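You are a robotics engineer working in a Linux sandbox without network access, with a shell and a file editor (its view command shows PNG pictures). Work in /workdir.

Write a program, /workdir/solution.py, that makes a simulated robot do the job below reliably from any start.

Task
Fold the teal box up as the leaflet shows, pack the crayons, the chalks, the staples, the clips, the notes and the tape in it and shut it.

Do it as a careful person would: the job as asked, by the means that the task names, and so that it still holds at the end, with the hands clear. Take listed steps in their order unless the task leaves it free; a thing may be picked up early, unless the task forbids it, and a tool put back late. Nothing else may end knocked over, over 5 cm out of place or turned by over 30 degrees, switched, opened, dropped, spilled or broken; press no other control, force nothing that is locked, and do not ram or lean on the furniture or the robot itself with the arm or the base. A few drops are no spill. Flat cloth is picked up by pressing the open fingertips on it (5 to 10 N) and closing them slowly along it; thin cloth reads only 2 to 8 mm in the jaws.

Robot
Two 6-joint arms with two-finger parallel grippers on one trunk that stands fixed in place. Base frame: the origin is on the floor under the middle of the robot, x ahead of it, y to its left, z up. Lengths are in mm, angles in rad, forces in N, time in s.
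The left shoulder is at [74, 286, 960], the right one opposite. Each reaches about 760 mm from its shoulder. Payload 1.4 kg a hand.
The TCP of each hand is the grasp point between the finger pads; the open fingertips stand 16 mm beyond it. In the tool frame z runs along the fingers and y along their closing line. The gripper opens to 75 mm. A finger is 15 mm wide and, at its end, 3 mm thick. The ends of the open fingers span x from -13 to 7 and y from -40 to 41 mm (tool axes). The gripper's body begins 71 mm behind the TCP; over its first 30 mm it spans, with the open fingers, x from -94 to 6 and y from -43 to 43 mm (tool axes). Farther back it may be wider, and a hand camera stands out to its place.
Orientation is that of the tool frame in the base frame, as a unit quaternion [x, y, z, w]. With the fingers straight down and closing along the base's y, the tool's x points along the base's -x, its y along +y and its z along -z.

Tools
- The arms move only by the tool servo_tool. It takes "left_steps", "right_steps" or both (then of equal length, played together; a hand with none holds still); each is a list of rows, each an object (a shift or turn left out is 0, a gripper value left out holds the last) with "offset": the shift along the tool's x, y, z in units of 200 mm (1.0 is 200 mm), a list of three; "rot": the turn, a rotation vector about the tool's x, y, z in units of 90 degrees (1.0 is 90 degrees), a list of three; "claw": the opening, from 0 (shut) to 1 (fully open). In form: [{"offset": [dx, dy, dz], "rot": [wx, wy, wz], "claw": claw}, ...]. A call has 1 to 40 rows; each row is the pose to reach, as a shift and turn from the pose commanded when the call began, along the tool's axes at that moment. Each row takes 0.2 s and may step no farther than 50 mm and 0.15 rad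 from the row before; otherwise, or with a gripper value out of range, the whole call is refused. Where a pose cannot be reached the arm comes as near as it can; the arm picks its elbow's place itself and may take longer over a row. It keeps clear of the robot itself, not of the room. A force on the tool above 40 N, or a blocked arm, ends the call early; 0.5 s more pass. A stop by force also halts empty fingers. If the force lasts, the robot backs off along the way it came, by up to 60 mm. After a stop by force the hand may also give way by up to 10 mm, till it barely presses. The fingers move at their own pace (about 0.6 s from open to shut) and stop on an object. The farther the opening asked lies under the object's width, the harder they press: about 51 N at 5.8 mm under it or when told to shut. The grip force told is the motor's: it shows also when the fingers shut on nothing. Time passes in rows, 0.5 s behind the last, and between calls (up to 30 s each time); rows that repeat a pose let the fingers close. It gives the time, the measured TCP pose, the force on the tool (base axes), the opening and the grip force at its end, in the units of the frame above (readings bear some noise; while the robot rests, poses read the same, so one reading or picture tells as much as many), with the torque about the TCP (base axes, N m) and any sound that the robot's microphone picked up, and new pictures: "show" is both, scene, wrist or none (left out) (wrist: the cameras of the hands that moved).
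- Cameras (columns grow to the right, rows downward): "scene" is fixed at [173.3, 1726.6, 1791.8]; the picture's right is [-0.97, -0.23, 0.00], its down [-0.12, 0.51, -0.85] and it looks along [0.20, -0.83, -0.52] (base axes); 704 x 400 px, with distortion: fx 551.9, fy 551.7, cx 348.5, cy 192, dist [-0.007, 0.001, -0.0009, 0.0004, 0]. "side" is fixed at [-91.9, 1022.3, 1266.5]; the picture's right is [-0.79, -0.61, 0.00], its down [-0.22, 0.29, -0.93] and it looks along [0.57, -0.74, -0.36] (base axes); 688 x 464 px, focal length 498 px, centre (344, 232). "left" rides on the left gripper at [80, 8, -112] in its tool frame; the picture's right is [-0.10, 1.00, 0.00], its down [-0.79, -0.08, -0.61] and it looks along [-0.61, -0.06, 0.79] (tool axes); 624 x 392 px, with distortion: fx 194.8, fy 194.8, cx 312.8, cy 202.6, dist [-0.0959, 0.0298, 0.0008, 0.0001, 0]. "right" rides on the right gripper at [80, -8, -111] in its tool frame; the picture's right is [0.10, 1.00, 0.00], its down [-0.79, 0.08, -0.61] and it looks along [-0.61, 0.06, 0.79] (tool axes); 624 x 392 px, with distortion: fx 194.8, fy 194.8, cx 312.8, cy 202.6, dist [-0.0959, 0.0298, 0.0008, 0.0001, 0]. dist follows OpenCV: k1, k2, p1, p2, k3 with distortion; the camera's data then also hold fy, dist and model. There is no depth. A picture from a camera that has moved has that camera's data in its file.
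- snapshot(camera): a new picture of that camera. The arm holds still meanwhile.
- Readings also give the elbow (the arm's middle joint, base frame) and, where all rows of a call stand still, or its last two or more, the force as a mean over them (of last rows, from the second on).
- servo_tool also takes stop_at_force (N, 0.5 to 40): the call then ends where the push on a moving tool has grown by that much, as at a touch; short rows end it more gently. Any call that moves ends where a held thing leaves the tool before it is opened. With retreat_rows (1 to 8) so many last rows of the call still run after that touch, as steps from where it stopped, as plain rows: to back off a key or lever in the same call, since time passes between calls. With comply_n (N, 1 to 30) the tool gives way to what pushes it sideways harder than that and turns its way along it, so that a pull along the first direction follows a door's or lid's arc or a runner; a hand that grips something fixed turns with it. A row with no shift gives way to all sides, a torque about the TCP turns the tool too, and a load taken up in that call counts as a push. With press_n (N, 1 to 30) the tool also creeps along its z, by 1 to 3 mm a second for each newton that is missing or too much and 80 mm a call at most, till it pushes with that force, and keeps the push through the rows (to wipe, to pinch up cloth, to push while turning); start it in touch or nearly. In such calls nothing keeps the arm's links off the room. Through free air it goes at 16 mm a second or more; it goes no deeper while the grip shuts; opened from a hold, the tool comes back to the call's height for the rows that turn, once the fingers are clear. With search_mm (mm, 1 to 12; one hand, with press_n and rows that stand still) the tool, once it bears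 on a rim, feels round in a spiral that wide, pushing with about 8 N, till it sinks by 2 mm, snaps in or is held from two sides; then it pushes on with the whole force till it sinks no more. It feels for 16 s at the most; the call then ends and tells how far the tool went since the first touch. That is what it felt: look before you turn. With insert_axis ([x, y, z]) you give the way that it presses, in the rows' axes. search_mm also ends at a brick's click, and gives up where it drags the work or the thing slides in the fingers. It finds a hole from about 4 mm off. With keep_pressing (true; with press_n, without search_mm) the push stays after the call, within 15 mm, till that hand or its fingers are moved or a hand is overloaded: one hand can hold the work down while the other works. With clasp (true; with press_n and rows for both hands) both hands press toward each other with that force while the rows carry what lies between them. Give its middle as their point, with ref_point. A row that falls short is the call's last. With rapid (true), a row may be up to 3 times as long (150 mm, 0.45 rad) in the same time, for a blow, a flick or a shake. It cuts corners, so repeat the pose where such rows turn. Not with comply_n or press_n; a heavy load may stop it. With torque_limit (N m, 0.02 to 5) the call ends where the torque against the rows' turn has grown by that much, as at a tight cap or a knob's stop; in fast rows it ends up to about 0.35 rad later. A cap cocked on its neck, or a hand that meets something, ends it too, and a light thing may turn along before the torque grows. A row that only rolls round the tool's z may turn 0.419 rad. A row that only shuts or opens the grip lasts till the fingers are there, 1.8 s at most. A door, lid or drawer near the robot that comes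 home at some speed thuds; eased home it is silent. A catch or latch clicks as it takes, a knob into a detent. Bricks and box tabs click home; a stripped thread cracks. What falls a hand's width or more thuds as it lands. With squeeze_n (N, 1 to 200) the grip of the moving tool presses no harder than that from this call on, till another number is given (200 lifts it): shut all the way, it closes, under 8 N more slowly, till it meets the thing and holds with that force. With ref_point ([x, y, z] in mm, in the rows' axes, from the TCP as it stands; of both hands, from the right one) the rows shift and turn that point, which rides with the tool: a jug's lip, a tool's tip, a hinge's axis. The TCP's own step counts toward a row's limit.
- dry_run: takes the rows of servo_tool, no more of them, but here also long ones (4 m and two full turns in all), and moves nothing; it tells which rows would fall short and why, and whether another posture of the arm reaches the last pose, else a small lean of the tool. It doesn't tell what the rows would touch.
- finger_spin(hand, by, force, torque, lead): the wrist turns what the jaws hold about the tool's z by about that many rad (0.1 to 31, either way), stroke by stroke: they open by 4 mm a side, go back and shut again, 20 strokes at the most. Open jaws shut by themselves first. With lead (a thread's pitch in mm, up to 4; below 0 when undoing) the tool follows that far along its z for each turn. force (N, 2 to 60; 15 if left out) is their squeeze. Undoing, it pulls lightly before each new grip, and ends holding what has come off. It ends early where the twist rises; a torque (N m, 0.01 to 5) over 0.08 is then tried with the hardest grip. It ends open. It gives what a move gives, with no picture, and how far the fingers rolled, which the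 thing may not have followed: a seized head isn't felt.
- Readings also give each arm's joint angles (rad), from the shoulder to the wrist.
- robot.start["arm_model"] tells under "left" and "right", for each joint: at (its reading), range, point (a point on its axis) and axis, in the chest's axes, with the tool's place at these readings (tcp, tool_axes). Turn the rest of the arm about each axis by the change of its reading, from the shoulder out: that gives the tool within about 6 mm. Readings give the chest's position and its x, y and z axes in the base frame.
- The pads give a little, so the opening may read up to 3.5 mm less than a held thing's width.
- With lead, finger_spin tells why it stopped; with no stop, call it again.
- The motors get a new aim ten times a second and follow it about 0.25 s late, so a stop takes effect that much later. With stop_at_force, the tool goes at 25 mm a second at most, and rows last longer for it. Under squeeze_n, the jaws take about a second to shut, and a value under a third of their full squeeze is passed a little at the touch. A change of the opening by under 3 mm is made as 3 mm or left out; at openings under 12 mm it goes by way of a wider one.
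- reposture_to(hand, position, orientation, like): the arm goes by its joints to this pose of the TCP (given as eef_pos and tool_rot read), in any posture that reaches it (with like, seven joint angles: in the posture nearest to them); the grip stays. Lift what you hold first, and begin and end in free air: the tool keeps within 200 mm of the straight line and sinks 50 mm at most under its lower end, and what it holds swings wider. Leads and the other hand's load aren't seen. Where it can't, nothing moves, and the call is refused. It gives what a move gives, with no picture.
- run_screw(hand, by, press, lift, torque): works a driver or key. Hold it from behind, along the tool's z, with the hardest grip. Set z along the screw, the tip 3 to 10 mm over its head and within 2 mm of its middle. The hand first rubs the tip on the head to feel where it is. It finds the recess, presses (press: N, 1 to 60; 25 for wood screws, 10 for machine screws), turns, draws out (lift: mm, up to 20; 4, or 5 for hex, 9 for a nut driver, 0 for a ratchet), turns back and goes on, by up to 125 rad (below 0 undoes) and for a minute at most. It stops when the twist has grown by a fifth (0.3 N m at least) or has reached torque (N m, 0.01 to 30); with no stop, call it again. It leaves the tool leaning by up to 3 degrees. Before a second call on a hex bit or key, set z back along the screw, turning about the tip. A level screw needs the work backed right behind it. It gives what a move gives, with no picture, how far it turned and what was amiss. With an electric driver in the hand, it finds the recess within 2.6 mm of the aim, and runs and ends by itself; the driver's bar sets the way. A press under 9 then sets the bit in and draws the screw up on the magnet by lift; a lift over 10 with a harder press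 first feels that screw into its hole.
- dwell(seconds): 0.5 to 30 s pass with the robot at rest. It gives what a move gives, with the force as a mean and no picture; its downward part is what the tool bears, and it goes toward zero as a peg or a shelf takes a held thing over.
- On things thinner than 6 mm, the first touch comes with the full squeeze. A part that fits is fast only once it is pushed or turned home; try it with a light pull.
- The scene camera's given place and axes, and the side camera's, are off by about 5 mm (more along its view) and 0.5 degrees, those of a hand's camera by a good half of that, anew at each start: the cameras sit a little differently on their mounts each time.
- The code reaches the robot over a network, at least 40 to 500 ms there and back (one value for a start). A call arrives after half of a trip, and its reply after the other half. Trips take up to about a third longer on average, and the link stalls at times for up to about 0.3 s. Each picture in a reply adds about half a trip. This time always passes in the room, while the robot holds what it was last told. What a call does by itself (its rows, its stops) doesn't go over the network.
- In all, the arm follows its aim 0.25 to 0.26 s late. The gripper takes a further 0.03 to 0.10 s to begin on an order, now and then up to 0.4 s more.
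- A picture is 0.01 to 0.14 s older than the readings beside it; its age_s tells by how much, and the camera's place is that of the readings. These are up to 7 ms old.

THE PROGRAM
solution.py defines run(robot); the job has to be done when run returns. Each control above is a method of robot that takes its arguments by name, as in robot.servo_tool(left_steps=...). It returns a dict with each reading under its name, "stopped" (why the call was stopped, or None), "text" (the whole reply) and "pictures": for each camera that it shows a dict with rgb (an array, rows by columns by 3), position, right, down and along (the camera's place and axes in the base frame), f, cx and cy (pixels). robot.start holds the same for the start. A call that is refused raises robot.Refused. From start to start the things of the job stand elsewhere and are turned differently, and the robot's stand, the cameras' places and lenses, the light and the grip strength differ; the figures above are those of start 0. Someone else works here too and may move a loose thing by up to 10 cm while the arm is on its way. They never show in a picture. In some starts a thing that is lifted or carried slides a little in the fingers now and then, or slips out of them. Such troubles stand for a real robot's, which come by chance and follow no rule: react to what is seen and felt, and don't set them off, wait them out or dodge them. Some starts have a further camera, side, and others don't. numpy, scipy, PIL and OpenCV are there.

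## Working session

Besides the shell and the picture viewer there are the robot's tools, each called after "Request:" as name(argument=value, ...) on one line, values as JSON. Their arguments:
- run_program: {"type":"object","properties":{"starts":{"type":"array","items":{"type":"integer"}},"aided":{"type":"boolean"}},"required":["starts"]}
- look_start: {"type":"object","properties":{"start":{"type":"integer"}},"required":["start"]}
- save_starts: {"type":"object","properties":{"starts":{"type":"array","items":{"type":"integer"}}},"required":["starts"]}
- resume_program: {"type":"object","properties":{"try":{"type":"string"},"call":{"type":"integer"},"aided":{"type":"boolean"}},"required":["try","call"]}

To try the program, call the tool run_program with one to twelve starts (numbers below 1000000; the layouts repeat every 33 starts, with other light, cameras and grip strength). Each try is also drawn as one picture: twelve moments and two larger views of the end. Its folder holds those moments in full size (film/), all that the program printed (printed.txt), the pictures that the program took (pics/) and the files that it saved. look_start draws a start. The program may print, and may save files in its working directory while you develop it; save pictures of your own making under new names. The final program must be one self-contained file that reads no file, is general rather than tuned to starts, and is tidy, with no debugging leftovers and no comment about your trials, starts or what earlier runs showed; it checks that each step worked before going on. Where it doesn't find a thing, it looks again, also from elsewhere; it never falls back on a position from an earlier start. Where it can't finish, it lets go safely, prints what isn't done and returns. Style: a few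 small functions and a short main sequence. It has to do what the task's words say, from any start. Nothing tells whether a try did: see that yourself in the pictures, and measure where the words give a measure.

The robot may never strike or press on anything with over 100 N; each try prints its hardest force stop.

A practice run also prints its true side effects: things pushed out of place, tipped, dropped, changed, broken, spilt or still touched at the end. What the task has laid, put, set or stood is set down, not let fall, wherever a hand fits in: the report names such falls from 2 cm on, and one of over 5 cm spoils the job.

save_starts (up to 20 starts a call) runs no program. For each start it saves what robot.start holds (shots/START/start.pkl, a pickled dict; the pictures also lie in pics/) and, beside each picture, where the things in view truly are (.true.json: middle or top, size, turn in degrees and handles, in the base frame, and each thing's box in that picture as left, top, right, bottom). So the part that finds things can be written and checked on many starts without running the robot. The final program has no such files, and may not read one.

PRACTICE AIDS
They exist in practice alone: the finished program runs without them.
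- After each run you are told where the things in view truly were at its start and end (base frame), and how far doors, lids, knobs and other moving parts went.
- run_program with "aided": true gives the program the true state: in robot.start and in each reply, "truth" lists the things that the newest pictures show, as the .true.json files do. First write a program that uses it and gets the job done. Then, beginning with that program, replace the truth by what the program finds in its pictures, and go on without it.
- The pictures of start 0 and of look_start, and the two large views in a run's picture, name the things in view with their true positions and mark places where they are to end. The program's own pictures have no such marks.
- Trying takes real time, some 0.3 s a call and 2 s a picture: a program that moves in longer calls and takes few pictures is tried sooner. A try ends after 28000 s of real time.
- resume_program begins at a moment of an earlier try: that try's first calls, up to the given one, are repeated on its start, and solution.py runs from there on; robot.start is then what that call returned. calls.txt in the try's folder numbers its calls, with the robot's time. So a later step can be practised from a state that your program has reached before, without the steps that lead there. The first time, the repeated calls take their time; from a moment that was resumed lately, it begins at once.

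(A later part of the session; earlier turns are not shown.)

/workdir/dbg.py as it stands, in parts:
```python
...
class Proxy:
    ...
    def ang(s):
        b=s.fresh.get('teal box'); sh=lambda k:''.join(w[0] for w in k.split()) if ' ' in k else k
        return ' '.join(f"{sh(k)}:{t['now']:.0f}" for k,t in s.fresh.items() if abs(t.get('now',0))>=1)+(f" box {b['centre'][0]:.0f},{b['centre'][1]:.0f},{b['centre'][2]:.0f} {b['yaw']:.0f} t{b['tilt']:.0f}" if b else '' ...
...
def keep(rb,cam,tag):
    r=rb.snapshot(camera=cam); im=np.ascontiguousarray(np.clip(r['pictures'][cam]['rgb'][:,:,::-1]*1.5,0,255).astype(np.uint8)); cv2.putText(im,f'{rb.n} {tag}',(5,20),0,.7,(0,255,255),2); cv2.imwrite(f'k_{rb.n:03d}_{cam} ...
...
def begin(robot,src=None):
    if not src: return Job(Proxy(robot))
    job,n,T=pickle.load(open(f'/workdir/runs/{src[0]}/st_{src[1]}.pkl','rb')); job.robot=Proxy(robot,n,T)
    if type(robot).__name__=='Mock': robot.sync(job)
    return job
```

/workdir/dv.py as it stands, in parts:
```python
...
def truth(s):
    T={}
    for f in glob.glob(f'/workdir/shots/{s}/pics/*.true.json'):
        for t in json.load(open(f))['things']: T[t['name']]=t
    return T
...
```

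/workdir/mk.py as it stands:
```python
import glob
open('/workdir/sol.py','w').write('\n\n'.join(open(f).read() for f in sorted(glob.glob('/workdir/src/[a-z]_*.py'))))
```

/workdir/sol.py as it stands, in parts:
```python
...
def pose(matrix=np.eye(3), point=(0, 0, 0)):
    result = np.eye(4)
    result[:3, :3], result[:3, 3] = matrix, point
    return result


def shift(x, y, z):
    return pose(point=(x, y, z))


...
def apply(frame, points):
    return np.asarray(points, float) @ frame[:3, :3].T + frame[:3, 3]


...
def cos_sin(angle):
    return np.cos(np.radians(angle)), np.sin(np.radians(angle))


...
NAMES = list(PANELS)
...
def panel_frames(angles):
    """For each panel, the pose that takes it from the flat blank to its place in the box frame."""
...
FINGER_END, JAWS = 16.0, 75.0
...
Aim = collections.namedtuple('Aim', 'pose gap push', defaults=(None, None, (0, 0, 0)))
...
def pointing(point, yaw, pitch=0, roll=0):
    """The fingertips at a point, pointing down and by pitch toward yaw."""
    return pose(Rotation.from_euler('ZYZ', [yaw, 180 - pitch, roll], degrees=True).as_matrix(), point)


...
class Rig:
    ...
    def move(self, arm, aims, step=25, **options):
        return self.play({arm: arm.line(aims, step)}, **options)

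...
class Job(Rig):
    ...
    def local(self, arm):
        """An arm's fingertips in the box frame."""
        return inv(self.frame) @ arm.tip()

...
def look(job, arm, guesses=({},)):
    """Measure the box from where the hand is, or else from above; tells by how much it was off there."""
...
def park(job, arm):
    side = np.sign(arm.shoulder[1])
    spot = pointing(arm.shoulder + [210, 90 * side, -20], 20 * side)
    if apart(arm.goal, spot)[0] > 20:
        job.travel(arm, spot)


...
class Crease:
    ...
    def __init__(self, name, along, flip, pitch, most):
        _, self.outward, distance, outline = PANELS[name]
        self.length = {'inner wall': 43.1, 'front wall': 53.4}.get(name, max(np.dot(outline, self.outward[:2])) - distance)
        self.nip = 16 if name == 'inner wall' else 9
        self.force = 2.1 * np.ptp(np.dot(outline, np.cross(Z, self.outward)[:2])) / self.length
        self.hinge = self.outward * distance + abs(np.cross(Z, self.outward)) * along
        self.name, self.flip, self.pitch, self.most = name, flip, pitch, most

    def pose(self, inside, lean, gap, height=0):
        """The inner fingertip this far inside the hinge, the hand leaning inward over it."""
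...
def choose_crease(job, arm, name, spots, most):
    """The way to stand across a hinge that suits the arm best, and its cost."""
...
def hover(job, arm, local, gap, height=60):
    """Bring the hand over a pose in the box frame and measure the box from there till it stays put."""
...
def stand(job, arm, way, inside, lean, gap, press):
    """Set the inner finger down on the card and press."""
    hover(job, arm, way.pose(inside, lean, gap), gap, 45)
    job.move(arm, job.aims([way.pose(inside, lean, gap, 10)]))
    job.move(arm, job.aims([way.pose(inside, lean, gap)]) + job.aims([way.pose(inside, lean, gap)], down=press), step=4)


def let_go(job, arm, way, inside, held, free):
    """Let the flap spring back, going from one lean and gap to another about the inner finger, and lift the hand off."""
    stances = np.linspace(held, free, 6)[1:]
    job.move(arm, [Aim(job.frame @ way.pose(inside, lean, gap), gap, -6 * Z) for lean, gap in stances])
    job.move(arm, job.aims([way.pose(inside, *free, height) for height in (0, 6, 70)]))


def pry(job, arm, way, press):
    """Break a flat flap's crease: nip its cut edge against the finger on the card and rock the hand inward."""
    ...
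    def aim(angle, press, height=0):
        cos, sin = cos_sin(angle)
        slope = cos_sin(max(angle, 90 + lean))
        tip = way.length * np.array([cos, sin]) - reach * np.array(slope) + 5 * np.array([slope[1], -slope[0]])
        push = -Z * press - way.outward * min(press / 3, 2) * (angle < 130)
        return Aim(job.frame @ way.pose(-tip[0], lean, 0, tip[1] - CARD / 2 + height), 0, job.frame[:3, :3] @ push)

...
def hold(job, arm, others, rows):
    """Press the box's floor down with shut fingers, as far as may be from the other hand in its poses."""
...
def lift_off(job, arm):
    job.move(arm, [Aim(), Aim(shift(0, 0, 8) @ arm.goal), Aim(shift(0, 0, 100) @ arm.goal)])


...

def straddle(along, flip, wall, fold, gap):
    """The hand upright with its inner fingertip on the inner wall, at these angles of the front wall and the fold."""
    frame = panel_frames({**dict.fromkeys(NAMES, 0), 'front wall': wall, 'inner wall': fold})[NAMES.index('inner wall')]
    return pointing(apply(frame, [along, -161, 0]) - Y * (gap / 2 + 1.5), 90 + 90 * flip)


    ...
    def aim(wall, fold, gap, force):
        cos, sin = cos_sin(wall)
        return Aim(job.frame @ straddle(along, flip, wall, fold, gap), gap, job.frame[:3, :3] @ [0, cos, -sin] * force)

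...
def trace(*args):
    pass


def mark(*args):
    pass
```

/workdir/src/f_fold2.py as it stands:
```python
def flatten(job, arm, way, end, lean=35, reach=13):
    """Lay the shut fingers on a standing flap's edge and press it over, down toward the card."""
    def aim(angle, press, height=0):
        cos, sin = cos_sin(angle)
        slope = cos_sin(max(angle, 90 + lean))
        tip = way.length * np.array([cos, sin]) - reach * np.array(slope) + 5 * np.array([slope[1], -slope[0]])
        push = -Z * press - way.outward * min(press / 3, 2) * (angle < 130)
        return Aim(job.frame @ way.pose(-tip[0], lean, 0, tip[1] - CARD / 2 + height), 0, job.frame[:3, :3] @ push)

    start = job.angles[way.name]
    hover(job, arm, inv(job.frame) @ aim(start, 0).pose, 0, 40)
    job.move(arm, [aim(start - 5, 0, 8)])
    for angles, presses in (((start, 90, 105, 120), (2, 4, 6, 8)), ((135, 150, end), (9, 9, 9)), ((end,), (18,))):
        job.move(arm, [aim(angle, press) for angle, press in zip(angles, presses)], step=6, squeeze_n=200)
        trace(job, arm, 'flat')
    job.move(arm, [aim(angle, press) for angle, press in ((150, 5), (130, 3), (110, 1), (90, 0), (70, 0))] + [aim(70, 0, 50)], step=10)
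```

Request:
run_program(starts=[15], aided=true)

```text
start 15: the program crashed; ended at 67 s after 38 calls; force stops 0; side effects: none; picture: runs/038_start15/film.png
truly, at the start (base frame, mm): teal box middle [409.0, 184.0, 741.0], turned -99.0 degrees; crayons middle [448.0, -168.0, 761.0], turned 40.0 degrees; teal box inside top [410.0, 183.0, 743.0], turned -99.0 degrees; chalks middle [532.0, -97.0, 761.0], turned 40.0 degrees; staples middle [504.0, -235.0, 760.0], turned 40.0 degrees; clips middle [589.0, -165.0, 761.0], turned 40.0 degrees; notes middle [561.0, -303.0, 761.0], turned 40.0 degrees; tape middle [645.0, -232.0, 761.0], turned 40.0 degrees; teal box right front ear middle [290.0, 73.0, 741.0], turned to -0.0 degrees (shut 90.0, open 0.0); teal box right side middle [387.0, 56.0, 741.0], turned to 0.0 degrees (shut 90.0, open 0.0); teal box front wall middle [313.0, 200.0, 741.0], turned to -0.0 degrees (shut 90.0, open 0.0); teal box wall top middle [288.0, 204.0, 741.0], turned to -0.0 degrees (shut 90.0, open 0.0); teal box inner wall middle [263.0, 208.0, 741.0], turned to -0.0 degrees (shut 90.0, open 0.0); teal box right back ear middle [482.0, 41.0, 741.0], turned to 0.0 degrees (shut 90.0, open 0.0); teal box back wall middle [504.0, 168.0, 741.0], turned to -0.0 degrees (shut 90.0, open 0.0); teal box left front ear middle [332.0, 327.0, 741.0], turned to -0.0 degrees (shut 90.0, open 0.0)
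truly, at the end (base frame, mm): teal box middle [409.0, 184.0, 741.0], turned -99.0 degrees; crayons middle [448.0, -168.0, 761.0], turned 40.0 degrees; teal box inside top [410.0, 183.0, 743.0], turned -99.0 degrees; chalks middle [532.0, -97.0, 761.0], turned 40.0 degrees; staples middle [504.0, -235.0, 760.0], turned 40.0 degrees; clips middle [589.0, -165.0, 761.0], turned 40.0 degrees; notes middle [561.0, -303.0, 761.0], turned 40.0 degrees; tape middle [645.0, -232.0, 761.0], turned 40.0 degrees; teal box left side middle [430.0, 311.0, 741.0], turned to 0.0 degrees (shut 90.0, open 0.0); teal box left front ear middle [332.0, 327.0, 741.0], turned to -0.0 degrees (shut 90.0, open 0.0); teal box left back ear middle [525.0, 295.0, 741.0], turned to 0.0 degrees (shut 90.0, open 0.0); teal box front wall middle [313.0, 200.0, 741.0], turned to -0.0 degrees (shut 90.0, open 0.0); teal box back wall middle [504.0, 168.0, 741.0], turned to -0.0 degrees (shut 90.0, open 0.0); teal box wall top middle [288.0, 204.0, 741.0], turned to -0.0 degrees (shut 90.0, open 0.0); teal box inner wall middle [263.0, 208.0, 741.0], turned to -0.0 degrees (shut 90.0, open 0.0); teal box left lid wing middle [617.0, 270.0, 741.0], turned to 0.0 degrees (shut 90.0, open 0.0)
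truly, parts that move: teal box right front ear turns from 90 (shut) to 0 (open) degrees: -0 at the start, -0 to -0 on the way, -0 at the end; teal box right side turns from 90 (shut) to 0 (open) degrees: 0 at the start, 0 to 0 on the way, 0 at the end; teal box front wall turns from 90 (shut) to 0 (open) degrees: -0 at the start, -0 to -0 on the way, -0 at the end; teal box wall top turns from 90 (shut) to 0 (open) degrees: -0 at the start, -0 to -0 on the way, -0 at the end; teal box inner wall turns from 90 (shut) to 0 (open) degrees: -0 at the start, -0 to -0 on the way, -0 at the end; teal box right back ear turns from 90 (shut) to 0 (open) degrees: 0 at the start, 0 to 0 on the way, 0 at the end; teal box back wall turns from 90 (shut) to 0 (open) degrees: -0 at the start, -0 to -0 on the way, -0 at the end; teal box left front ear turns from 90 (shut) to 0 (open) degrees: -0 at the start, -0 to -0 on the way, -0 at the end
[-106.5  -20.     0. ] -1 0 0.0
97 seel BAD 0.53/0.06 d[ 0.  0. -0.] rs:77 ls:69 |  box 409,184,741 -99 t0
  ! 98 ['left hand out of reach, approached as far as the arm can: row 1 (row 1: joint 4 at its end (1 is at the shoulder); short by 19.0 mm and 0.017 rad)']
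101 seel BAD 0.75/0.07 d[ 0.  0. -0.] rs:71 ls:77 |  box 409,184,741 -99 t0
104 seel ok 0.84/0.05 d[-2.  -2.3 -1.4] rs:71 ls:77 |  box 409,184,741 -99 t0
108 seel BAD 0.54/0.04 d[0. 0. 0.] rs:71 ls:73 |  box 409,184,741 -99 t0
112 seel BAD 0.75/0.06 d[0. 0. 0.] rs:68 ls:76 |  box 409,184,741 -99 t0
115 seel ok 0.85/0.04 d[-1.3  1.4 -0.8] rs:67 ls:77 |  box 409,184,741 -99 t0
119 seel BAD 0.62/0.04 d[ 0. -0.  0.] rs:67 ls:72 |  box 409,184,741 -99 t0
123 seel ok 0.80/0.03 d[3.1 7.5 8.7] rs:66 ls:66 |  box 409,184,741 -99 t0
127 seel BAD 0.63/0.04 d[ 0. -0.  0.] rs:65 ls:62 |  box 409,184,741 -99 t0
131 seel ok 0.88/0.03 d[-0.9 -2.5 -1.7] rs:65 ls:57 |  box 409,184,741 -99 t0
Traceback (most recent call last):
  File "solution.py", line 8, in run
    flatten(job,arm,way,172)
    ~~~~~~~^^^^^^^^^^^^^^^^^
  File "/workdir/sol.py", line 796, in flatten
    hover(job, arm, inv(job.frame) @ aim(start, 0).pose, 0, 40)
    ~~~~~^^^^^^^^^^^^^^^^^^^^^^^^^^^^^^^^^^^^^^^^^^^^^^^^^^^^^^
  File "/workdir/sol.py", line 718, in hover
    raise Failed('the box does not lie still')
sol.Failed: the box does not lie still
```

Request:
resume_program(try="027_start15", call=94, aided=true)

```text
start 15: the program ran to its end; ended at 226 s after 31 calls; force stops 0; side effects: none; picture: runs/039_start15/film.png
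truly, at the start (base frame, mm): teal box middle [409.0, 184.0, 741.0], turned -99.0 degrees; crayons middle [448.0, -168.0, 761.0], turned 40.0 degrees; teal box inside top [410.0, 183.0, 743.0], turned -99.0 degrees; chalks middle [532.0, -97.0, 761.0], turned 40.0 degrees; staples middle [504.0, -235.0, 760.0], turned 40.0 degrees; clips middle [589.0, -165.0, 761.0], turned 40.0 degrees; notes middle [561.0, -303.0, 761.0], turned 40.0 degrees; tape middle [645.0, -232.0, 761.0], turned 40.0 degrees; teal box right front ear middle [290.0, 73.0, 741.0], turned to -0.0 degrees (shut 90.0, open 0.0); teal box right side middle [387.0, 56.0, 741.0], turned to 0.0 degrees (shut 90.0, open 0.0); teal box front wall middle [313.0, 200.0, 741.0], turned to -0.0 degrees (shut 90.0, open 0.0); teal box wall top middle [288.0, 204.0, 741.0], turned to -0.0 degrees (shut 90.0, open 0.0); teal box inner wall middle [263.0, 208.0, 741.0], turned to -0.0 degrees (shut 90.0, open 0.0); teal box right back ear middle [482.0, 41.0, 741.0], turned to 0.0 degrees (shut 90.0, open 0.0); teal box back wall middle [504.0, 168.0, 741.0], turned to -0.0 degrees (shut 90.0, open 0.0); teal box left front ear middle [332.0, 327.0, 741.0], turned to -0.0 degrees (shut 90.0, open 0.0)
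truly, at the end (base frame, mm): teal box middle [445.0, 245.0, 741.0], turned -110.0 degrees; crayons middle [448.0, -168.0, 761.0], turned 40.0 degrees; teal box inside top [447.0, 245.0, 743.0], turned -110.0 degrees; chalks middle [532.0, -97.0, 761.0], turned 40.0 degrees; staples middle [504.0, -235.0, 760.0], turned 40.0 degrees; clips middle [589.0, -165.0, 761.0], turned 40.0 degrees; notes middle [561.0, -303.0, 761.0], turned 40.0 degrees; tape middle [645.0, -232.0, 761.0], turned 40.0 degrees; teal box right side middle [404.0, 127.0, 754.0], turned to 34.7 degrees (shut 90.0, open 0.0); teal box right back ear middle [494.0, 96.0, 754.0], turned to 0.3 degrees (shut 90.0, open 0.0); teal box right front ear middle [310.0, 161.0, 754.0], turned to 0.1 degrees (shut 90.0, open 0.0); teal box right lid wing middle [586.0, 69.0, 742.0], turned to 0.2 degrees (shut 90.0, open 0.0); teal box back wall middle [537.0, 213.0, 741.0], turned to -0.0 degrees (shut 90.0, open 0.0); teal box front wall middle [354.0, 278.0, 742.0], turned to 0.1 degrees (shut 90.0, open 0.0); teal box wall top middle [330.0, 286.0, 742.0], turned to -0.0 degrees (shut 90.0, open 0.0); teal box inner wall middle [306.0, 295.0, 742.0], turned to -0.0 degrees (shut 90.0, open 0.0)
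truly, parts that move: teal box right front ear turns from 90 (shut) to 0 (open) degrees: -0 at the start, -0 to 0.1 on the way, 0.1 at the end; teal box right side turns from 90 (shut) to 0 (open) degrees: 0 at the start, 0 to 75.7 on the way, 34.7 at the end; teal box front wall turns from 90 (shut) to 0 (open) degrees: -0 at the start, -0 to 0.1 on the way, 0.1 at the end; teal box wall top turns from 90 (shut) to 0 (open) degrees: -0 at the start, -0 to -0 on the way, -0 at the end; teal box inner wall turns from 90 (shut) to 0 (open) degrees: -0 at the start, -0 to -0 on the way, -0 at the end; teal box right back ear turns from 90 (shut) to 0 (open) degrees: 0 at the start, 0 to 0.3 on the way, 0.3 at the end; teal box back wall turns from 90 (shut) to 0 (open) degrees: -0 at the start, -0 to 0.1 on the way, -0 at the end; teal box left front ear turns from 90 (shut) to 0 (open) degrees: -0 at the start, -7 to 0.1 on the way, -1.1 at the end
[-106.5  -20.     0. ] -1 0 0.0
97 seel ok 0.92/0.00 d[-2.2  3.8  1.1] rs:75 ls:78 | ls:78 box 414,183,741 -99 t0
100 flat l [-82.2 -21.8  20.4] F [-1.7 -2.4  3.8] o 0.0 ls:132 rs:76 box 413,173,741 -99 t0
102 flat l [-80.9 -21.6  15.9] F [-2.4 -2.8 11.8] o 0.0 ls:138 lfe:-4 lbe:-4 rs:76 box 413,173,741 -99 t0
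104 flat l [-79.4 -20.9  14. ] F [-0.4 -1.3 19. ] o 0.0 ls:140 lfe:-7 lbe:-7 rs:76 box 413,173,741 -99 t0
107 seel ok 0.80/0.01 d[ -1.8 -19.1   0.3] rs:74 ls:83 | ls:81 lfe:-1 lbe:-1 box 413,163,741 -98 t0
== 107 
[106.5 -20.    0. ] 1 0 0.0
110 seel ok 0.97/0.01 d[ 2.8 -6.3  0.9] rs:76 ls:83 | rs:75 box 413,163,741 -98 t0
113 flat l [ 79.6 -31.1  14.3] F [1.2 0.7 3. ] o 0.0 rs:31 box 431,235,742 -104 t0
115 flat l [ 70.5 -34.    1.4] F [ 1.8 -2.2  6.9] o 0.0 rs:13 box 445,245,742 -110 t0
117 flat l [ 69.6 -34.5  -0.3] F [ 1.1 -0.9 17. ] o 0.0 rs:13 box 445,245,742 -110 t0
120 seel BAD 0.00/0.02 d[0. 0. 0.] rs:90 ls:83 | rs:35 box 445,245,741 -110 t0
124 seel ok 0.90/0.01 d[31.4 87.1 -2.2] rs:37 ls:82 | rs:35 ls:81 box 445,245,741 -110 t0
== 125
```

```bash
cd /workdir; rm src/f_fold2.py; python3 mk.py; cat lay2.py | head -50; cat dv.py; ls v | head -30
```

```text
from dv import *
import sys
ims=[]
for s in map(int,sys.argv[1:]):
    T=truth(s); 
    c=loadpic(f'shots/{s}/pics/000_scene.png')
    W=np.linalg.inv(boxT(0,0,-90))
    im=np.ascontiguousarray(rectify(c,W@camT(c),-900,500,0,1100,.26,0))
    im=np.clip(im*(130/np.percentile(im,80)),0,255).astype(np.uint8)
    P=lambda x,y:(int((900-y)*.26),int((1100-x)*.26))
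    for x in range(100,1100,100): cv2.line(im,P(x,900),P(x,880),(255,0,0))
    cv2.circle(im,P(60,300),4,(255,0,0),-1); cv2.circle(im,P(60,-300),4,(255,0,0),-1)
    cv2.putText(im,str(s),(3,14),0,.5,(255,255,0),1); ims.append(im)
save('v/a.png',tile(ims,5))
import numpy as np, cv2, json, pickle, glob
from scipy.spatial.transform import Rotation as Rot
np.set_printoptions(precision=2,suppress=True,linewidth=200)
def loadpic(f):
    c=json.load(open(f.replace('.png','.json'))); c={k:(np.array(v) if isinstance(v,list) else v) for k,v in c.items()}
    c['rgb']=cv2.imread(f)[:,:,::-1].copy(); return c
def camT(c):
    T=np.eye(4); R=np.array([c['right'],c['down'],c['along']]).T
    u,_,v=np.linalg.svd(R); T[:3,:3]=u@v; T[:3,3]=c['position']; return T
def proj(c,T,P):
    q=(np.asarray(P,float)-T[:3,3])@T[:3,:3]; z=np.maximum(q[...,2],1e-3)
    x,y=q[...,0]/z,q[...,1]/z; r=x*x+y*y
    k1,k2,p1,p2,k3=c.get('dist',np.zeros(5)); g=1+k1*r+k2*r*r+k3*r**3
    u=x*g+2*p1*x*y+p2*(r+2*x*x); v=y*g+p1*(r+2*y*y)+2*p2*x*y
    return np.stack([u*c['f']+c['cx'],v*c.get('fy',c['f'])+c['cy']],-1)
def truth(s):
    T={}
    for f in glob.glob(f'/workdir/shots/{s}/pics/*.true.json'):
        for t in json.load(open(f))['things']: T[t['name']]=t
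    return T
def boxT(x,y,yaw,z=740):
    T=np.eye(4); T[:3,:3]=Rot.from_euler('z',yaw,degrees=True).as_matrix(); T[:3,3]=[x,y,z]; return T
def rectify(c,T,x0,x1,y0,y1,s,z):
    X,Y=np.meshgrid(np.arange(x0,x1,1/s),np.arange(y1,y0,-1/s))
    uv=proj(c,T,np.stack([X,Y,X*0+z],-1)).astype(np.float32)
    return cv2.remap(c['rgb'],uv[...,0],uv[...,1],cv2.INTER_CUBIC)
def save(f,im,g=1): cv2.imwrite(f,np.clip(im[:,:,::-1]*float(g),0,255).astype(np.uint8))
def tile(ims,n):
    ims=list(ims)
    while len(ims)%n: ims.append(ims[0]*0)
    return np.vstack([np.hstack(ims[i:i+n]) for i in range(0,len(ims),n)])
a.png
b.png
m0.png
m1.png
```

```bash
cd /workdir; python3 lay2.py $(seq 0 32); python3 - <<'E'
from dv import *
for s in range(33):
    T=truth(s); b=T['teal box']; o=T.get('order board')
    it=[T[k]['centre'][:2] for k in ('crayons','chalks','staples','clips','notes','tape') if k in T]
    print(s,b['centre'][:2],b['yaw'],'board',o and (o['centre'][:2],o['yaw']),np.mean(it,0).round(),T['crayons']['yaw'] if 'crayons' in T else '')
E
```

```text
0 [463.0, 122.0] -69.0 board ([442.0, -224.0], 61.0) [ 442. -224.] 61.0
1 [431.0, 255.0] -61.0 board None [501. -34.] 99.0
2 [356.0, 116.0] -103.0 board None [ 518. -219.] 9.0
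3 [465.0, 228.0] -100.0 board None [ 577. -195.] -166.0
4 [342.0, 160.0] 15.0 board None [ 402. -174.] -133.0
5 [465.0, 220.0] -82.0 board None [ 521. -131.] 150.0
6 [456.0, 164.0] -90.0 board ([405.0, -147.0], -75.0) [ 404. -147.] -75.0
7 [316.0, 218.0] -113.0 board None [ 386. -131.] -19.0
8 [283.0, 97.0] -91.0 board ([439.0, -211.0], 90.0) [ 439. -211.] 90.0
9 [516.0, 316.0] 43.0 board None [646. -88.] -170.0
10 [440.0, 230.0] -111.0 board ([435.0, -212.0], 159.0) [ 435. -212.] 159.0
11 [421.0, 146.0] -106.0 board None [ 531. -222.] -179.0
12 [486.0, 277.0] -84.0 board None [ 431. -102.] -2.0
13 [368.0, 258.0] -109.0 board None [ 426. -112.] -89.0
14 [318.0, 139.0] 28.0 board ([342.0, -231.0], 177.0) [ 342. -231.] 177.0
15 [409.0, 184.0] -99.0 board None [ 546. -200.] 40.0
16 [395.0, 244.0] -108.0 board ([395.0, -151.0], 164.0) [ 395. -152.] 164.0
17 [360.0, 129.0] -118.0 board None [ 489. -220.] -84.0
18 [387.0, 235.0] -115.0 board None [ 572. -157.] -139.0
19 [449.0, 201.0] -109.0 board ([367.0, -154.0], -4.0) [ 368. -154.] -4.0
20 [439.0, 63.0] -103.0 board ([480.0, -283.0], 70.0) [ 480. -283.] 70.0
21 [435.0, 138.0] -99.0 board None [ 524. -166.] -4.0
22 [448.0, 127.0] -117.0 board ([485.0, -246.0], 109.0) [ 485. -246.] 109.0
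23 [334.0, 74.0] -91.0 board None [ 488. -277.] 170.0
24 [441.0, 152.0] -78.0 board None [ 591. -145.] -15.0
25 [437.0, 262.0] -108.0 board None [ 584. -182.] -23.0
26 [360.0, 302.0] -96.0 board None [388. -82.] -7.0
27 [323.0, 250.0] -85.0 board ([429.0, -165.0], -62.0) [ 429. -164.] -62.0
28 [476.0, 335.0] -9.0 board None [ 593. -176.] -36.0
29 [499.0, 203.0] 33.0 board ([551.0, -265.0], -11.0) [ 551. -265.] -11.0
30 [443.0, 255.0] -104.0 board None [624. -89.] -105.0
31 [376.0, -5.0] -69.0 board None [ 494. -310.] -153.0
32 [366.0, 225.0] -96.0 board None [ 488. -118.] 173.0
```

View /workdir/v/a.png

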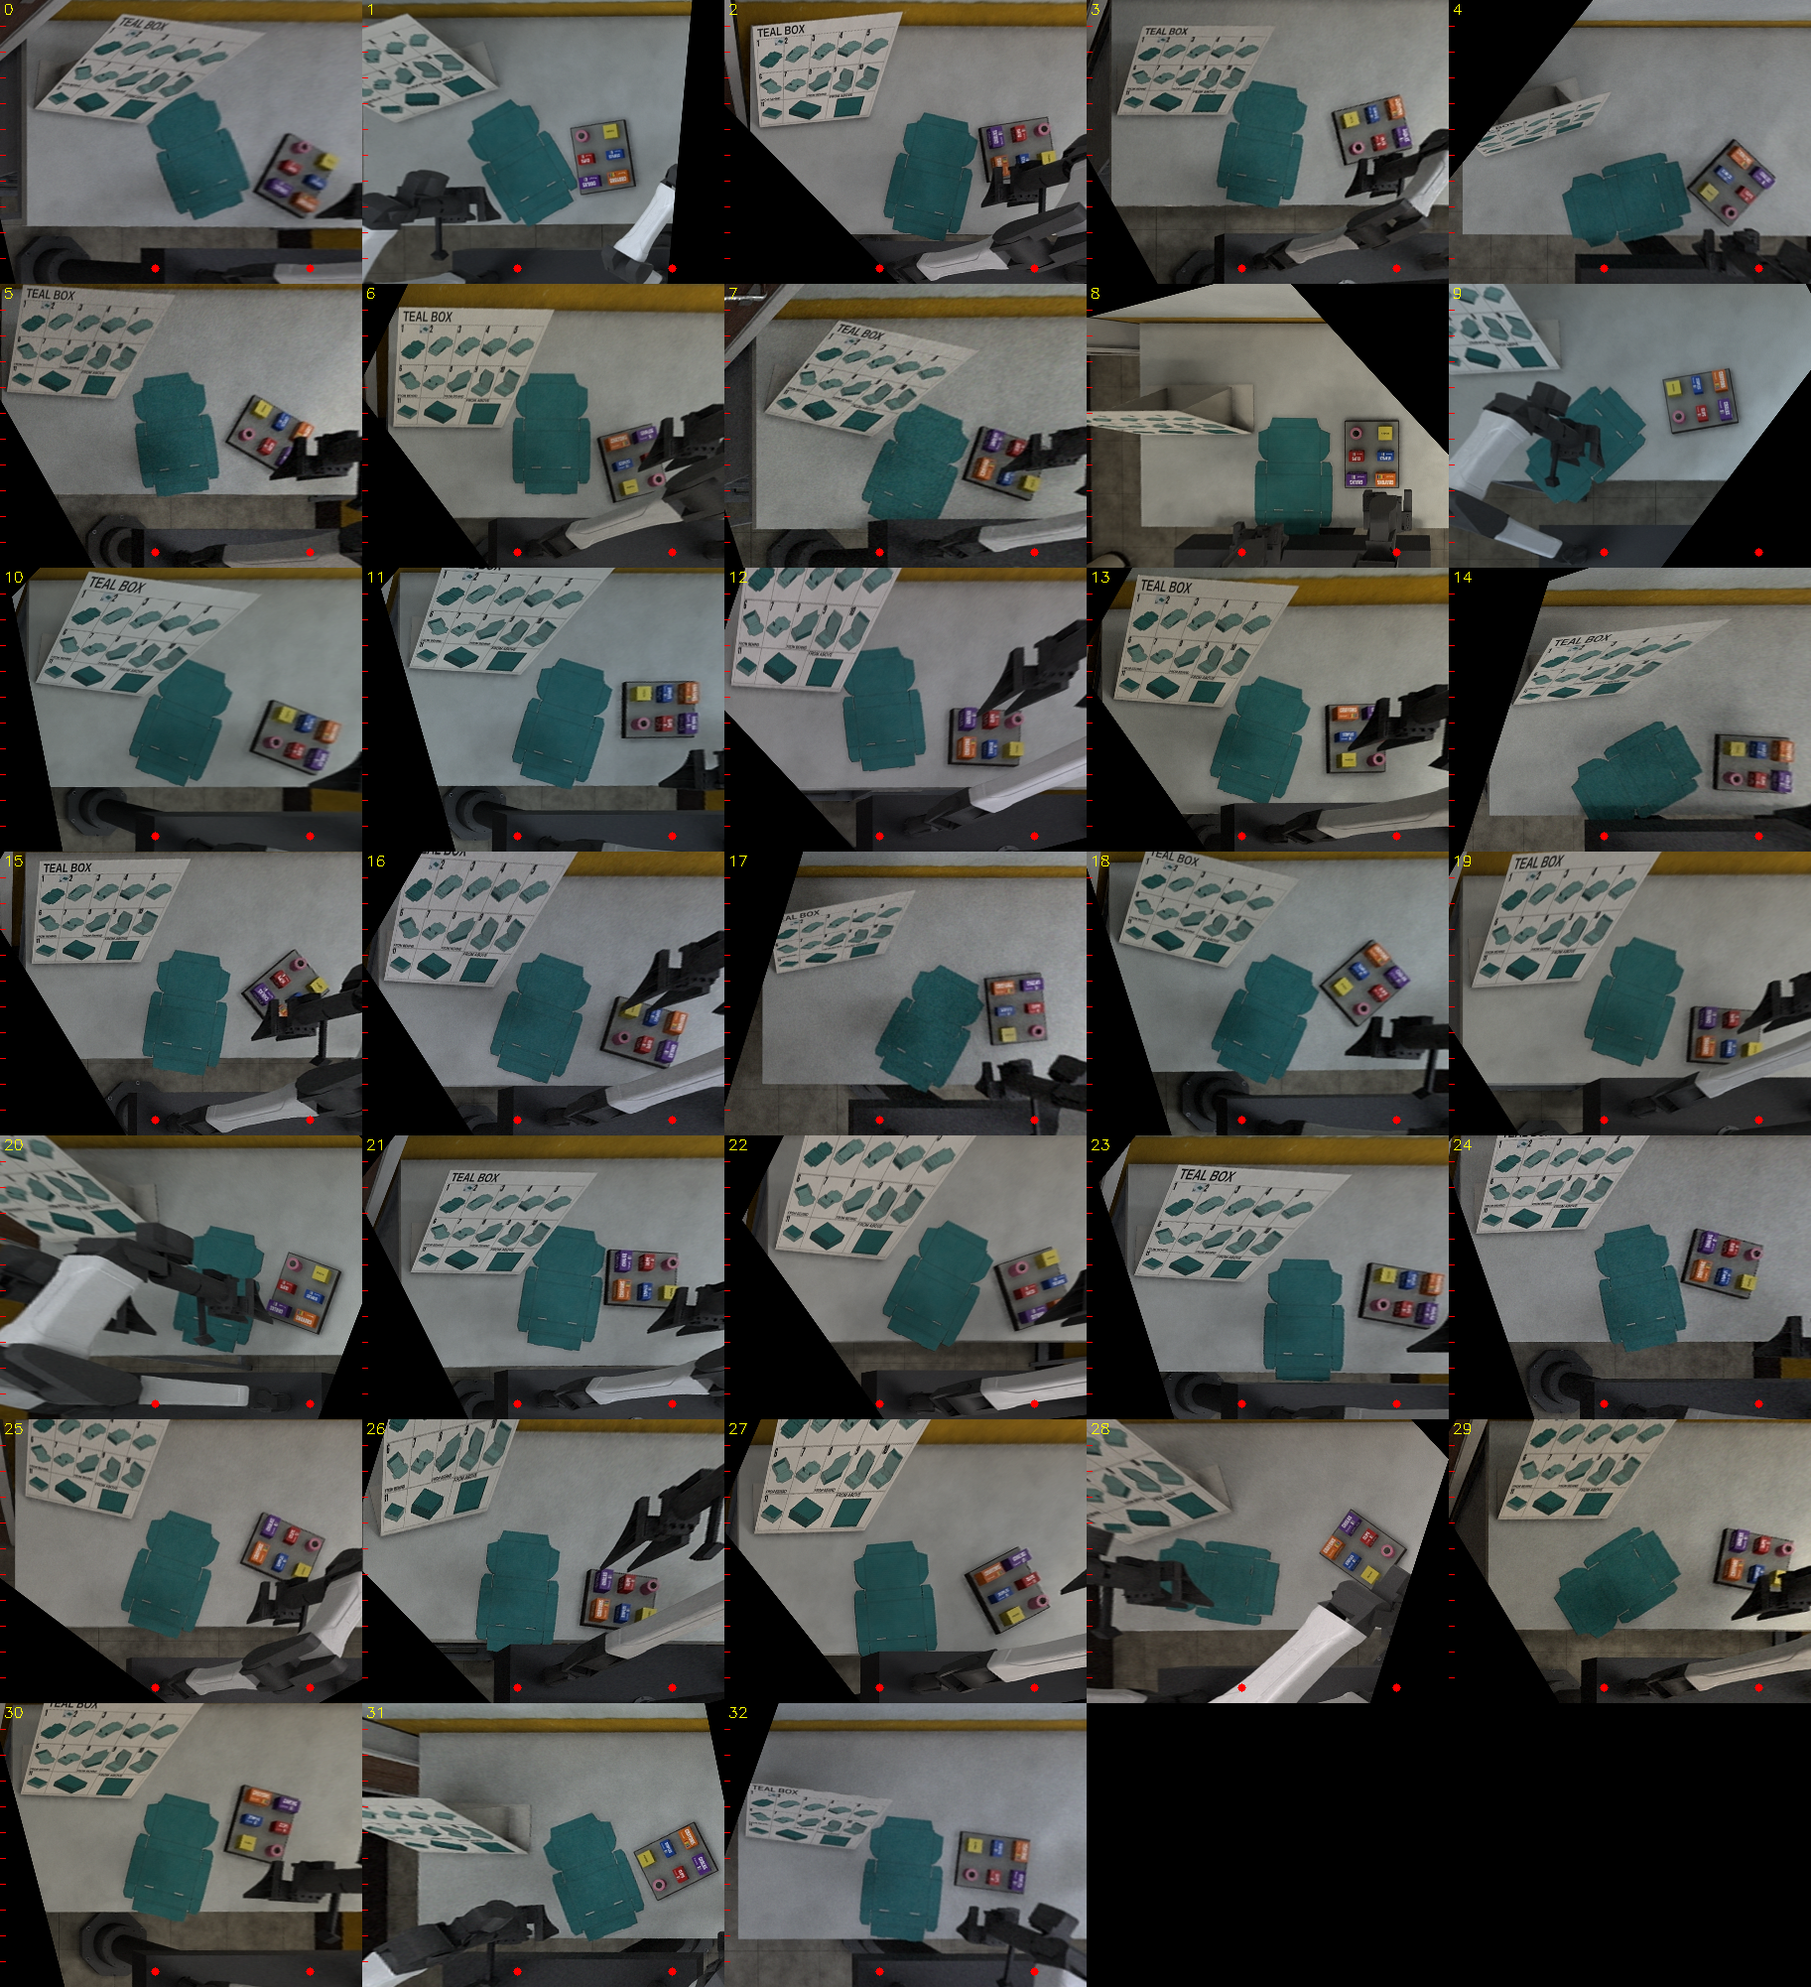

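```bash
cd /workdir; python3 - <<'E'
import re
s=open('src/g_tray.py').read()
s=s[:s.index('def straddle')]
s+='''def front_push(job, along, flip, wall, top, fold, lean, gap, inward, upward):
    """The aim with the inner fingertip behind the front flap's end, at these angles of its three creases."""
    angles = {**dict.fromkeys(NAMES, 0), 'front wall': wall, 'wall top': top, 'inner wall': fold}
    edge = apply(panel_frames(angles)[NAMES.index('inner wall')], [along, -169, 0])
    cos, sin = cos_sin(min(wall + top + fold, 100 - lean) if wall + top + fold < 100 - lean else wall + top + fold)
    cos, sin = cos_sin(max(wall + top + fold, 100 - lean))
    tip = edge + 11 * np.array([0, cos, -sin]) - Y * 3 * (wall + top + fold < 190)
    hand = pointing(tip, 90, lean, 90 * flip) @ shift(0, flip * gap / 2, 0)
    return Aim(job.frame @ hand, gap, job.frame[:3, :3] @ [0, inward, upward])


def raise_wall(job, arm, holder, along, flip):
    """Catch the front flap's edge on the shut fingers and push the front wall up against the ears."""
    def path():
        top = job.angles['wall top']
        rows = [(0, top, 0, 25, 0, -1.5, 0), (0, top, 0, 25, 0, 2, 0), (13, 38, 8, 25, 0, 5.5, 4), (30, 36, 6, 25, 0, 5.5, 2),
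                (50, 36, 6, 20, 0, 5.5, 0), (70, 36, 6, 15, 0, 5.5, -1.5), (90, 45, 7, 10, 0, 5, -5)]
        return [front_push(job, along, flip, *row) for row in rows]

    park(job, holder)
    hover(job, arm, inv(job.frame) @ path()[0].pose, 0, 60)
    aims = path()
    hold(job, holder, [aim.pose for aim in aims], (-40, -25))
    for part, tag in ((aims[:2], 'touch'), (aims[2:3], 'lift'), (aims[3:5], 'half'), (aims[5:], 'up')):
        job.move(arm, part, step=6, squeeze_n=200)
        trace(job, arm, tag)
    back = [front_push(job, along, flip, wall, 20, 0, 10, 0, 0, 0) for wall in (90, 65, 40)]
    job.move(arm, back + [Aim(shift(0, 0, 50) @ back[-1].pose)], step=12)
    lift_off(job, holder)
    park(job, holder)


def lock_wall(job, arm, holder, along, flip):
    """Roll the front flap over the ears with one finger and squeeze its tabs home against the other."""
    def path():
        wall, top = job.angles['front wall'], job.angles['wall top']
        rows = [(wall, top, 0, 10, 55, -2, 0), (70, 36, 4, 10, 55, 3, -1), (90, 45, 7, 8, 55, 5, -5),
                (91, 65, 9, 5, 55, 3, -10), (91, 88, 10, 0, 55, 0, -12),
                (91, 90, 25, 0, 44, -1, -16), (91, 85, 50, 0, 30, 0, -14), (91, 80, 80, 0, 14, 0, -10), (90, 90, 90, 0, 9, 0, -5)]
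        return [front_push(job, along, flip, *row) for row in rows]

    park(job, holder)
    hover(job, arm, inv(job.frame) @ path()[0].pose, 55, 40)
    aims = path()
    hold(job, holder, [aim.pose for aim in aims], (10, 30))
    for part, tag in ((aims[:3], 'up'), (aims[3:4], 'top'), (aims[4:5], 'level'), (aims[5:6], 'break'), (aims[6:7], 'down'),
                      (aims[7:] + [aims[-1]._replace(gap=0)] * 4, 'shut')):
        job.move(arm, part, step=5, squeeze_n=200)
        trace(job, arm, tag)
    job.move(arm, [Aim(None, 40), Aim(None, 40), Aim(shift(0, 0, 90) @ arm.goal)])
    lift_off(job, holder)
    park(job, holder)
'''
s=s.replace("    cos, sin = cos_sin(min(wall + top + fold, 100 - lean) if wall + top + fold < 100 - lean else wall + top + fold)\n","")
open('src/g_tray.py','w').write(s)
s=open('src/f_fold.py').read()
s=s.replace("{'inner wall': 43.1, 'front wall': 53.4}","{'wall top': 49.9}").replace("16 if name == 'inner wall' else 9","18 if name == 'wall top' else 9")
open('src/f_fold.py','w').write(s)
E
python3 mk.py; cat > solution.py <<'E'
import sys; sys.path.insert(0,'/workdir')
from dbg import *
def run(robot):
    job=begin(robot,('029_start15',122)); arm=job.left
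    park(job,job.right)
    way,cost=choose_crease(job,arm,'wall top',(-20,0,20),50); print(way.hinge,way.flip,way.pitch,cost)
    pry(job,arm,way,26)
    look(job,arm,[{'wall top':a} for a in (0,25)]); mark(job)
E
python3 - <<'E'
from sol import *
import sol
np.set_printoptions(precision=1,suppress=True)
class J: frame=np.eye(4)
for flip in (1,-1):
  for row in [(0,20,0,25,0,0,0),(90,45,7,8,55,0,0),(91,88,10,0,55,0,0),(90,90,90,0,9,0,0)]:
    p=front_push(J,0,flip,*row).pose; print(flip,p[:3,3],p[:3,1],p[:3,2])
E
```

```text
1 [   0.  -166.7    6.5] [-0.   0.9  0.4] [ 0.   0.4 -0.9]
1 [ -0.  -20.6  76.2] [-0.   1.   0.1] [ 0.   0.1 -1. ]
1 [ -0.  -10.   43.2] [-0.  1.  0.] [ 0.  0. -1.]
1 [ -0.  -61.2  14.5] [-0.  1.  0.] [ 0.  0. -1.]
-1 [   0.  -166.7    6.5] [-0.  -0.9 -0.4] [ 0.   0.4 -0.9]
-1 [  0.  -20.6  76.2] [-0.  -1.  -0.1] [ 0.   0.1 -1. ]
-1 [  0.  -10.   43.2] [-0. -1. -0.] [ 0.  0. -1.]
-1 [  0.  -61.2  14.5] [-0. -1. -0.] [ 0.  0. -1.]
```

Request:
resume_program(try="029_start15", call=122, aided=true)

```text
start 15: the program ran to its end; ended at 286 s after 14 calls; force stops 0; side effects: none; picture: runs/040_start15/film.png
truly, at the start (base frame, mm): teal box middle [409.0, 184.0, 741.0], turned -99.0 degrees; crayons middle [448.0, -168.0, 761.0], turned 40.0 degrees; teal box inside top [410.0, 183.0, 743.0], turned -99.0 degrees; chalks middle [532.0, -97.0, 761.0], turned 40.0 degrees; staples middle [504.0, -235.0, 760.0], turned 40.0 degrees; clips middle [589.0, -165.0, 761.0], turned 40.0 degrees; notes middle [561.0, -303.0, 761.0], turned 40.0 degrees; tape middle [645.0, -232.0, 761.0], turned 40.0 degrees; teal box right front ear middle [290.0, 73.0, 741.0], turned to -0.0 degrees (shut 90.0, open 0.0); teal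 box right side middle [387.0, 56.0, 741.0], turned to 0.0 degrees (shut 90.0, open 0.0); teal box front wall middle [313.0, 200.0, 741.0], turned to -0.0 degrees (shut 90.0, open 0.0); teal box wall top middle [288.0, 204.0, 741.0], turned to -0.0 degrees (shut 90.0, open 0.0); teal box inner wall middle [263.0, 208.0, 741.0], turned to -0.0 degrees (shut 90.0, open 0.0); teal box right back ear middle [482.0, 41.0, 741.0], turned to 0.0 degrees (shut 90.0, open 0.0); teal box back wall middle [504.0, 168.0, 741.0], turned to -0.0 degrees (shut 90.0, open 0.0); teal box left front ear middle [332.0, 327.0, 741.0], turned to -0.0 degrees (shut 90.0, open 0.0)
truly, at the end (base frame, mm): teal box middle [418.0, 183.0, 742.0], turned -99.0 degrees; crayons middle [448.0, -168.0, 761.0], turned 40.0 degrees; teal box inside top [420.0, 183.0, 743.0], turned -99.0 degrees; chalks middle [532.0, -97.0, 761.0], turned 40.0 degrees; staples middle [504.0, -235.0, 760.0], turned 40.0 degrees; clips middle [589.0, -165.0, 761.0], turned 40.0 degrees; notes middle [561.0, -303.0, 761.0], turned 40.0 degrees; tape middle [645.0, -232.0, 761.0], turned 40.0 degrees; teal box inner wall middle [273.0, 208.0, 745.0], turned to -0.0 degrees (shut 90.0, open 0.0); teal box wall top middle [297.0, 203.0, 742.0], turned to 6.5 degrees (shut 90.0, open 0.0); teal box front wall middle [323.0, 199.0, 742.0], turned to -0.3 degrees (shut 90.0, open 0.0); teal box left front ear middle [352.0, 281.0, 769.0], turned to 67.7 degrees (shut 90.0, open 0.0); teal box right front ear middle [324.0, 109.0, 772.0], turned to 68.3 degrees (shut 90.0, open 0.0); teal box left side middle [437.0, 293.0, 764.0], turned to 77.9 degrees (shut 90.0, open 0.0); teal box right side middle [400.0, 71.0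, 763.0], turned to 71.2 degrees (shut 90.0, open 0.0); teal box back wall middle [514.0, 167.0, 742.0], turned to -0.0 degrees (shut 90.0, open 0.0)
truly, parts that move: teal box right front ear turns from 90 (shut) to 0 (open) degrees: -0 at the start, -0 to 68.6 on the way, 68.3 at the end; teal box right side turns from 90 (shut) to 0 (open) degrees: 0 at the start, 0 to 71.2 on the way, 71.2 at the end; teal box front wall turns from 90 (shut) to 0 (open) degrees: -0 at the start, -0.3 to -0 on the way, -0.3 at the end; teal box wall top turns from 90 (shut) to 0 (open) degrees: -0 at the start, -0 to 6.5 on the way, 6.5 at the end; teal box inner wall turns from 90 (shut) to 0 (open) degrees: -0 at the start, -0 to -0 on the way, -0 at the end; teal box right back ear turns from 90 (shut) to 0 (open) degrees: 0 at the start, 0 to 0.3 on the way, 0.3 at the end; teal box back wall turns from 90 (shut) to 0 (open) degrees: -0 at the start, -0.1 to 0.1 on the way, -0 at the end; teal box left front ear turns from 90 (shut) to 0 (open) degrees: -0 at the start, -0 to 67.9 on the way, 67.7 at the end
[   0.  -119.1    0. ] -1 0 8.263406486574157
126 seel ok 0.93/0.01 d[-0.5 -0.1  0.2] rs:72 rfe:68 ls:78 lfe:69 | lfe:68 rfe:69 ls:78 rs:71 box 414,183,741 -99 t0
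132 pry l [  -3.  -113.4    9.5] F [-1.3 -3.8 22.5] o 7.4 wt:6 lfe:68 rfe:68 ls:78 rs:71 box 418,183,742 -99 t0
136 seel ok 0.90/0.02 d[3.6 0.6 1.3] wt:4 rs:72 rfe:68 ls:79 lfe:69 | wt:6 lfe:68 rfe:68 ls:78 rs:71 box 418,183,742 -99 t0
== 136
```

```bash
cd /workdir; cat > solution.py <<'E'
import sys; sys.path.insert(0,'/workdir')
from dbg import *
def tips(job,arm,tag):
    rb=job.robot; keep(rb,'left',tag); L=job.local(arm); a=apply(L,[[0,arm.opening/2,0],[0,-arm.opening/2,0]])
    print(rb.n,tag,a[0][1:],a[1][1:],'F',arm.force@job.frame[:3,:3],'o',arm.opening,rb.ang())
def run(robot):
    job=begin(robot,('029_start15',122)); arm=job.left
    park(job,job.right)
    way,cost=choose_crease(job,arm,'wall top',(-20,0,20),50); press=26
    gap = way.length + way.nip + 5.5
    stand(job, arm, way, way.nip, -4, gap, press); tips(job,arm,'stand')
    job.move(arm, job.aims([way.pose(way.nip, -4, gap - 5)] * 6, 0, press), squeeze_n=22); tips(job,arm,'sq')
    for lean in (4,11,18,25,32,41,50):
        job.move(arm, job.aims([way.pose(way.nip, lean, gap - 6)], 0, press)); tips(job,arm,f'l{lean}')
        if arm.opening<30: break
    let_go(job, arm, way, way.nip, (lean, gap - 7), (10, JAWS))
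    look(job,arm,[{'wall top':a} for a in (0,25)]); mark(job)
E
```

```text
(no output)
```

Request:
resume_program(try="029_start15", call=122, aided=true)

```text
start 15: the program ran to its end; ended at 296 s after 27 calls; force stops 0; side effects: none; picture: runs/041_start15/film.png
truly, at the start (base frame, mm): teal box middle [409.0, 184.0, 741.0], turned -99.0 degrees; crayons middle [448.0, -168.0, 761.0], turned 40.0 degrees; teal box inside top [410.0, 183.0, 743.0], turned -99.0 degrees; chalks middle [532.0, -97.0, 761.0], turned 40.0 degrees; staples middle [504.0, -235.0, 760.0], turned 40.0 degrees; clips middle [589.0, -165.0, 761.0], turned 40.0 degrees; notes middle [561.0, -303.0, 761.0], turned 40.0 degrees; tape middle [645.0, -232.0, 761.0], turned 40.0 degrees; teal box right front ear middle [290.0, 73.0, 741.0], turned to -0.0 degrees (shut 90.0, open 0.0); teal box right side middle [387.0, 56.0, 741.0], turned to 0.0 degrees (shut 90.0, open 0.0); teal box front wall middle [313.0, 200.0, 741.0], turned to -0.0 degrees (shut 90.0, open 0.0); teal box wall top middle [288.0, 204.0, 741.0], turned to -0.0 degrees (shut 90.0, open 0.0); teal box inner wall middle [263.0, 208.0, 741.0], turned to -0.0 degrees (shut 90.0, open 0.0); teal box right back ear middle [482.0, 41.0, 741.0], turned to 0.0 degrees (shut 90.0, open 0.0); teal box back wall middle [504.0, 168.0, 741.0], turned to -0.0 degrees (shut 90.0, open 0.0); teal box left front ear middle [332.0, 327.0, 741.0], turned to -0.0 degrees (shut 90.0, open 0.0)
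truly, at the end (base frame, mm): teal box middle [417.0, 183.0, 742.0], turned -100.0 degrees; crayons middle [448.0, -168.0, 761.0], turned 40.0 degrees; teal box inside top [419.0, 183.0, 743.0], turned -100.0 degrees; chalks middle [532.0, -97.0, 761.0], turned 40.0 degrees; staples middle [504.0, -235.0, 760.0], turned 40.0 degrees; clips middle [589.0, -165.0, 761.0], turned 40.0 degrees; notes middle [561.0, -303.0, 761.0], turned 40.0 degrees; tape middle [645.0, -232.0, 761.0], turned 40.0 degrees; teal box inner wall middle [273.0, 207.0, 751.0], turned to 25.3 degrees (shut 90.0, open 0.0); teal box wall top middle [296.0, 203.0, 742.0], turned to -0.8 degrees (shut 90.0, open 0.0); teal box front wall middle [322.0, 199.0, 742.0], turned to -0.5 degrees (shut 90.0, open 0.0); teal box left front ear middle [351.0, 281.0, 769.0], turned to 67.8 degrees (shut 90.0, open 0.0); teal box right front ear middle [322.0, 109.0, 772.0], turned to 68.5 degrees (shut 90.0, open 0.0); teal box left side middle [435.0, 293.0, 764.0], turned to 78.0 degrees (shut 90.0, open 0.0); teal box right side middle [398.0, 71.0, 763.0], turned to 71.2 degrees (shut 90.0, open 0.0); teal box back wall middle [513.0, 167.0, 742.0], turned to 0.1 degrees (shut 90.0, open 0.0)
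truly, parts that move: teal box right front ear turns from 90 (shut) to 0 (open) degrees: -0 at the start, -0 to 68.6 on the way, 68.5 at the end; teal box right side turns from 90 (shut) to 0 (open) degrees: 0 at the start, 0 to 71.2 on the way, 71.2 at the end; teal box front wall turns from 90 (shut) to 0 (open) degrees: -0 at the start, -0.6 to -0 on the way, -0.5 at the end; teal box wall top turns from 90 (shut) to 0 (open) degrees: -0 at the start, -0.8 to 9.2 on the way, -0.8 at the end; teal box inner wall turns from 90 (shut) to 0 (open) degrees: -0 at the start, -0 to 55 on the way, 25.3 at the end; teal box right back ear turns from 90 (shut) to 0 (open) degrees: 0 at the start, 0 to 0.3 on the way, 0.3 at the end; teal box back wall turns from 90 (shut) to 0 (open) degrees: -0 at the start, -0.1 to 0.1 on the way, 0.1 at the end; teal box left front ear turns from 90 (shut) to 0 (open) degrees: -0 at the start, -0 to 67.9 on the way, 67.8 at the end
126 seel ok 0.92/0.01 d[-0.8  0.1 -0. ] rs:72 rfe:68 ls:78 lfe:69 | lfe:68 rfe:69 ls:78 rs:71 box 414,183,741 -99 t0
129 stand [-186.1   -3.5] [-112.7   -0.7] F [-0.9 -3.6 27.8] o 73.5 lfe:68 rfe:69 ls:78 rs:71 box 414,183,741 -99 t0
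131 sq [-173.9   -2.1] [-110.1    0.4] F [-0.  -3.1 24.9] o 63.9 wt:1 lfe:68 rfe:68 ls:78 rs:71 box 414,183,741 -99 t0
133 l4 [-170.3    7.5] [-107.1    1.8] F [ 0.2 -4.9 25.8] o 63.5 iw:6 wt:6 lfe:68 rfe:68 ls:78 rs:71 box 414,183,741 -99 t0
135 l11 [-166.4   14.9] [-121.5    4.1] F [ 0.6 -2.2 23.4] o 46.2 iw:10 wt:9 lfe:68 rfe:68 ls:78 rs:71 box 415,183,742 -99 t0
137 l18 [-163.8   19.5] [-123.2    4.9] F [-0.3 -4.3 25.2] o 43.1 iw:19 wt:7 lfe:68 rfe:68 ls:78 rs:71 box 415,183,742 -99 t0
139 l25 [-159.8   23.9] [-124.3    6.1] F [ 0.3 -4.7 23.2] o 39.7 iw:27 wt:5 lfe:68 rfe:68 ls:78 rs:71 box 415,183,742 -99 t0
141 l32 [-155.6   28.8] [-122.6    6.7] F [ 0.5 -5.4 22.2] o 39.7 iw:35 wt:5 lfe:68 rfe:68 ls:78 rs:71 box 415,183,742 -99 t0
143 l41 [-150.8   33.6] [-121.8    6.9] F [ 0.1 -7.2 23.6] o 39.4 iw:44 wt:5 lfe:68 rfe:68 ls:78 rs:71 box 415,183,742 -100 t0
145 l50 [-143.9   38. ] [-120.2    7.7] F [ 0.1 -7.7 23.3] o 38.4 iw:55 wt:4 lfe:68 rfe:68 ls:78 rs:71 box 415,183,742 -100 t0
149 seel ok 0.90/0.01 d[ 3.5 -0.1  0.2] wt:19 rs:72 rfe:68 ls:78 lfe:69 | iw:25 lfe:68 rfe:68 ls:78 rs:71 box 417,183,742 -100 t0
== 149
```

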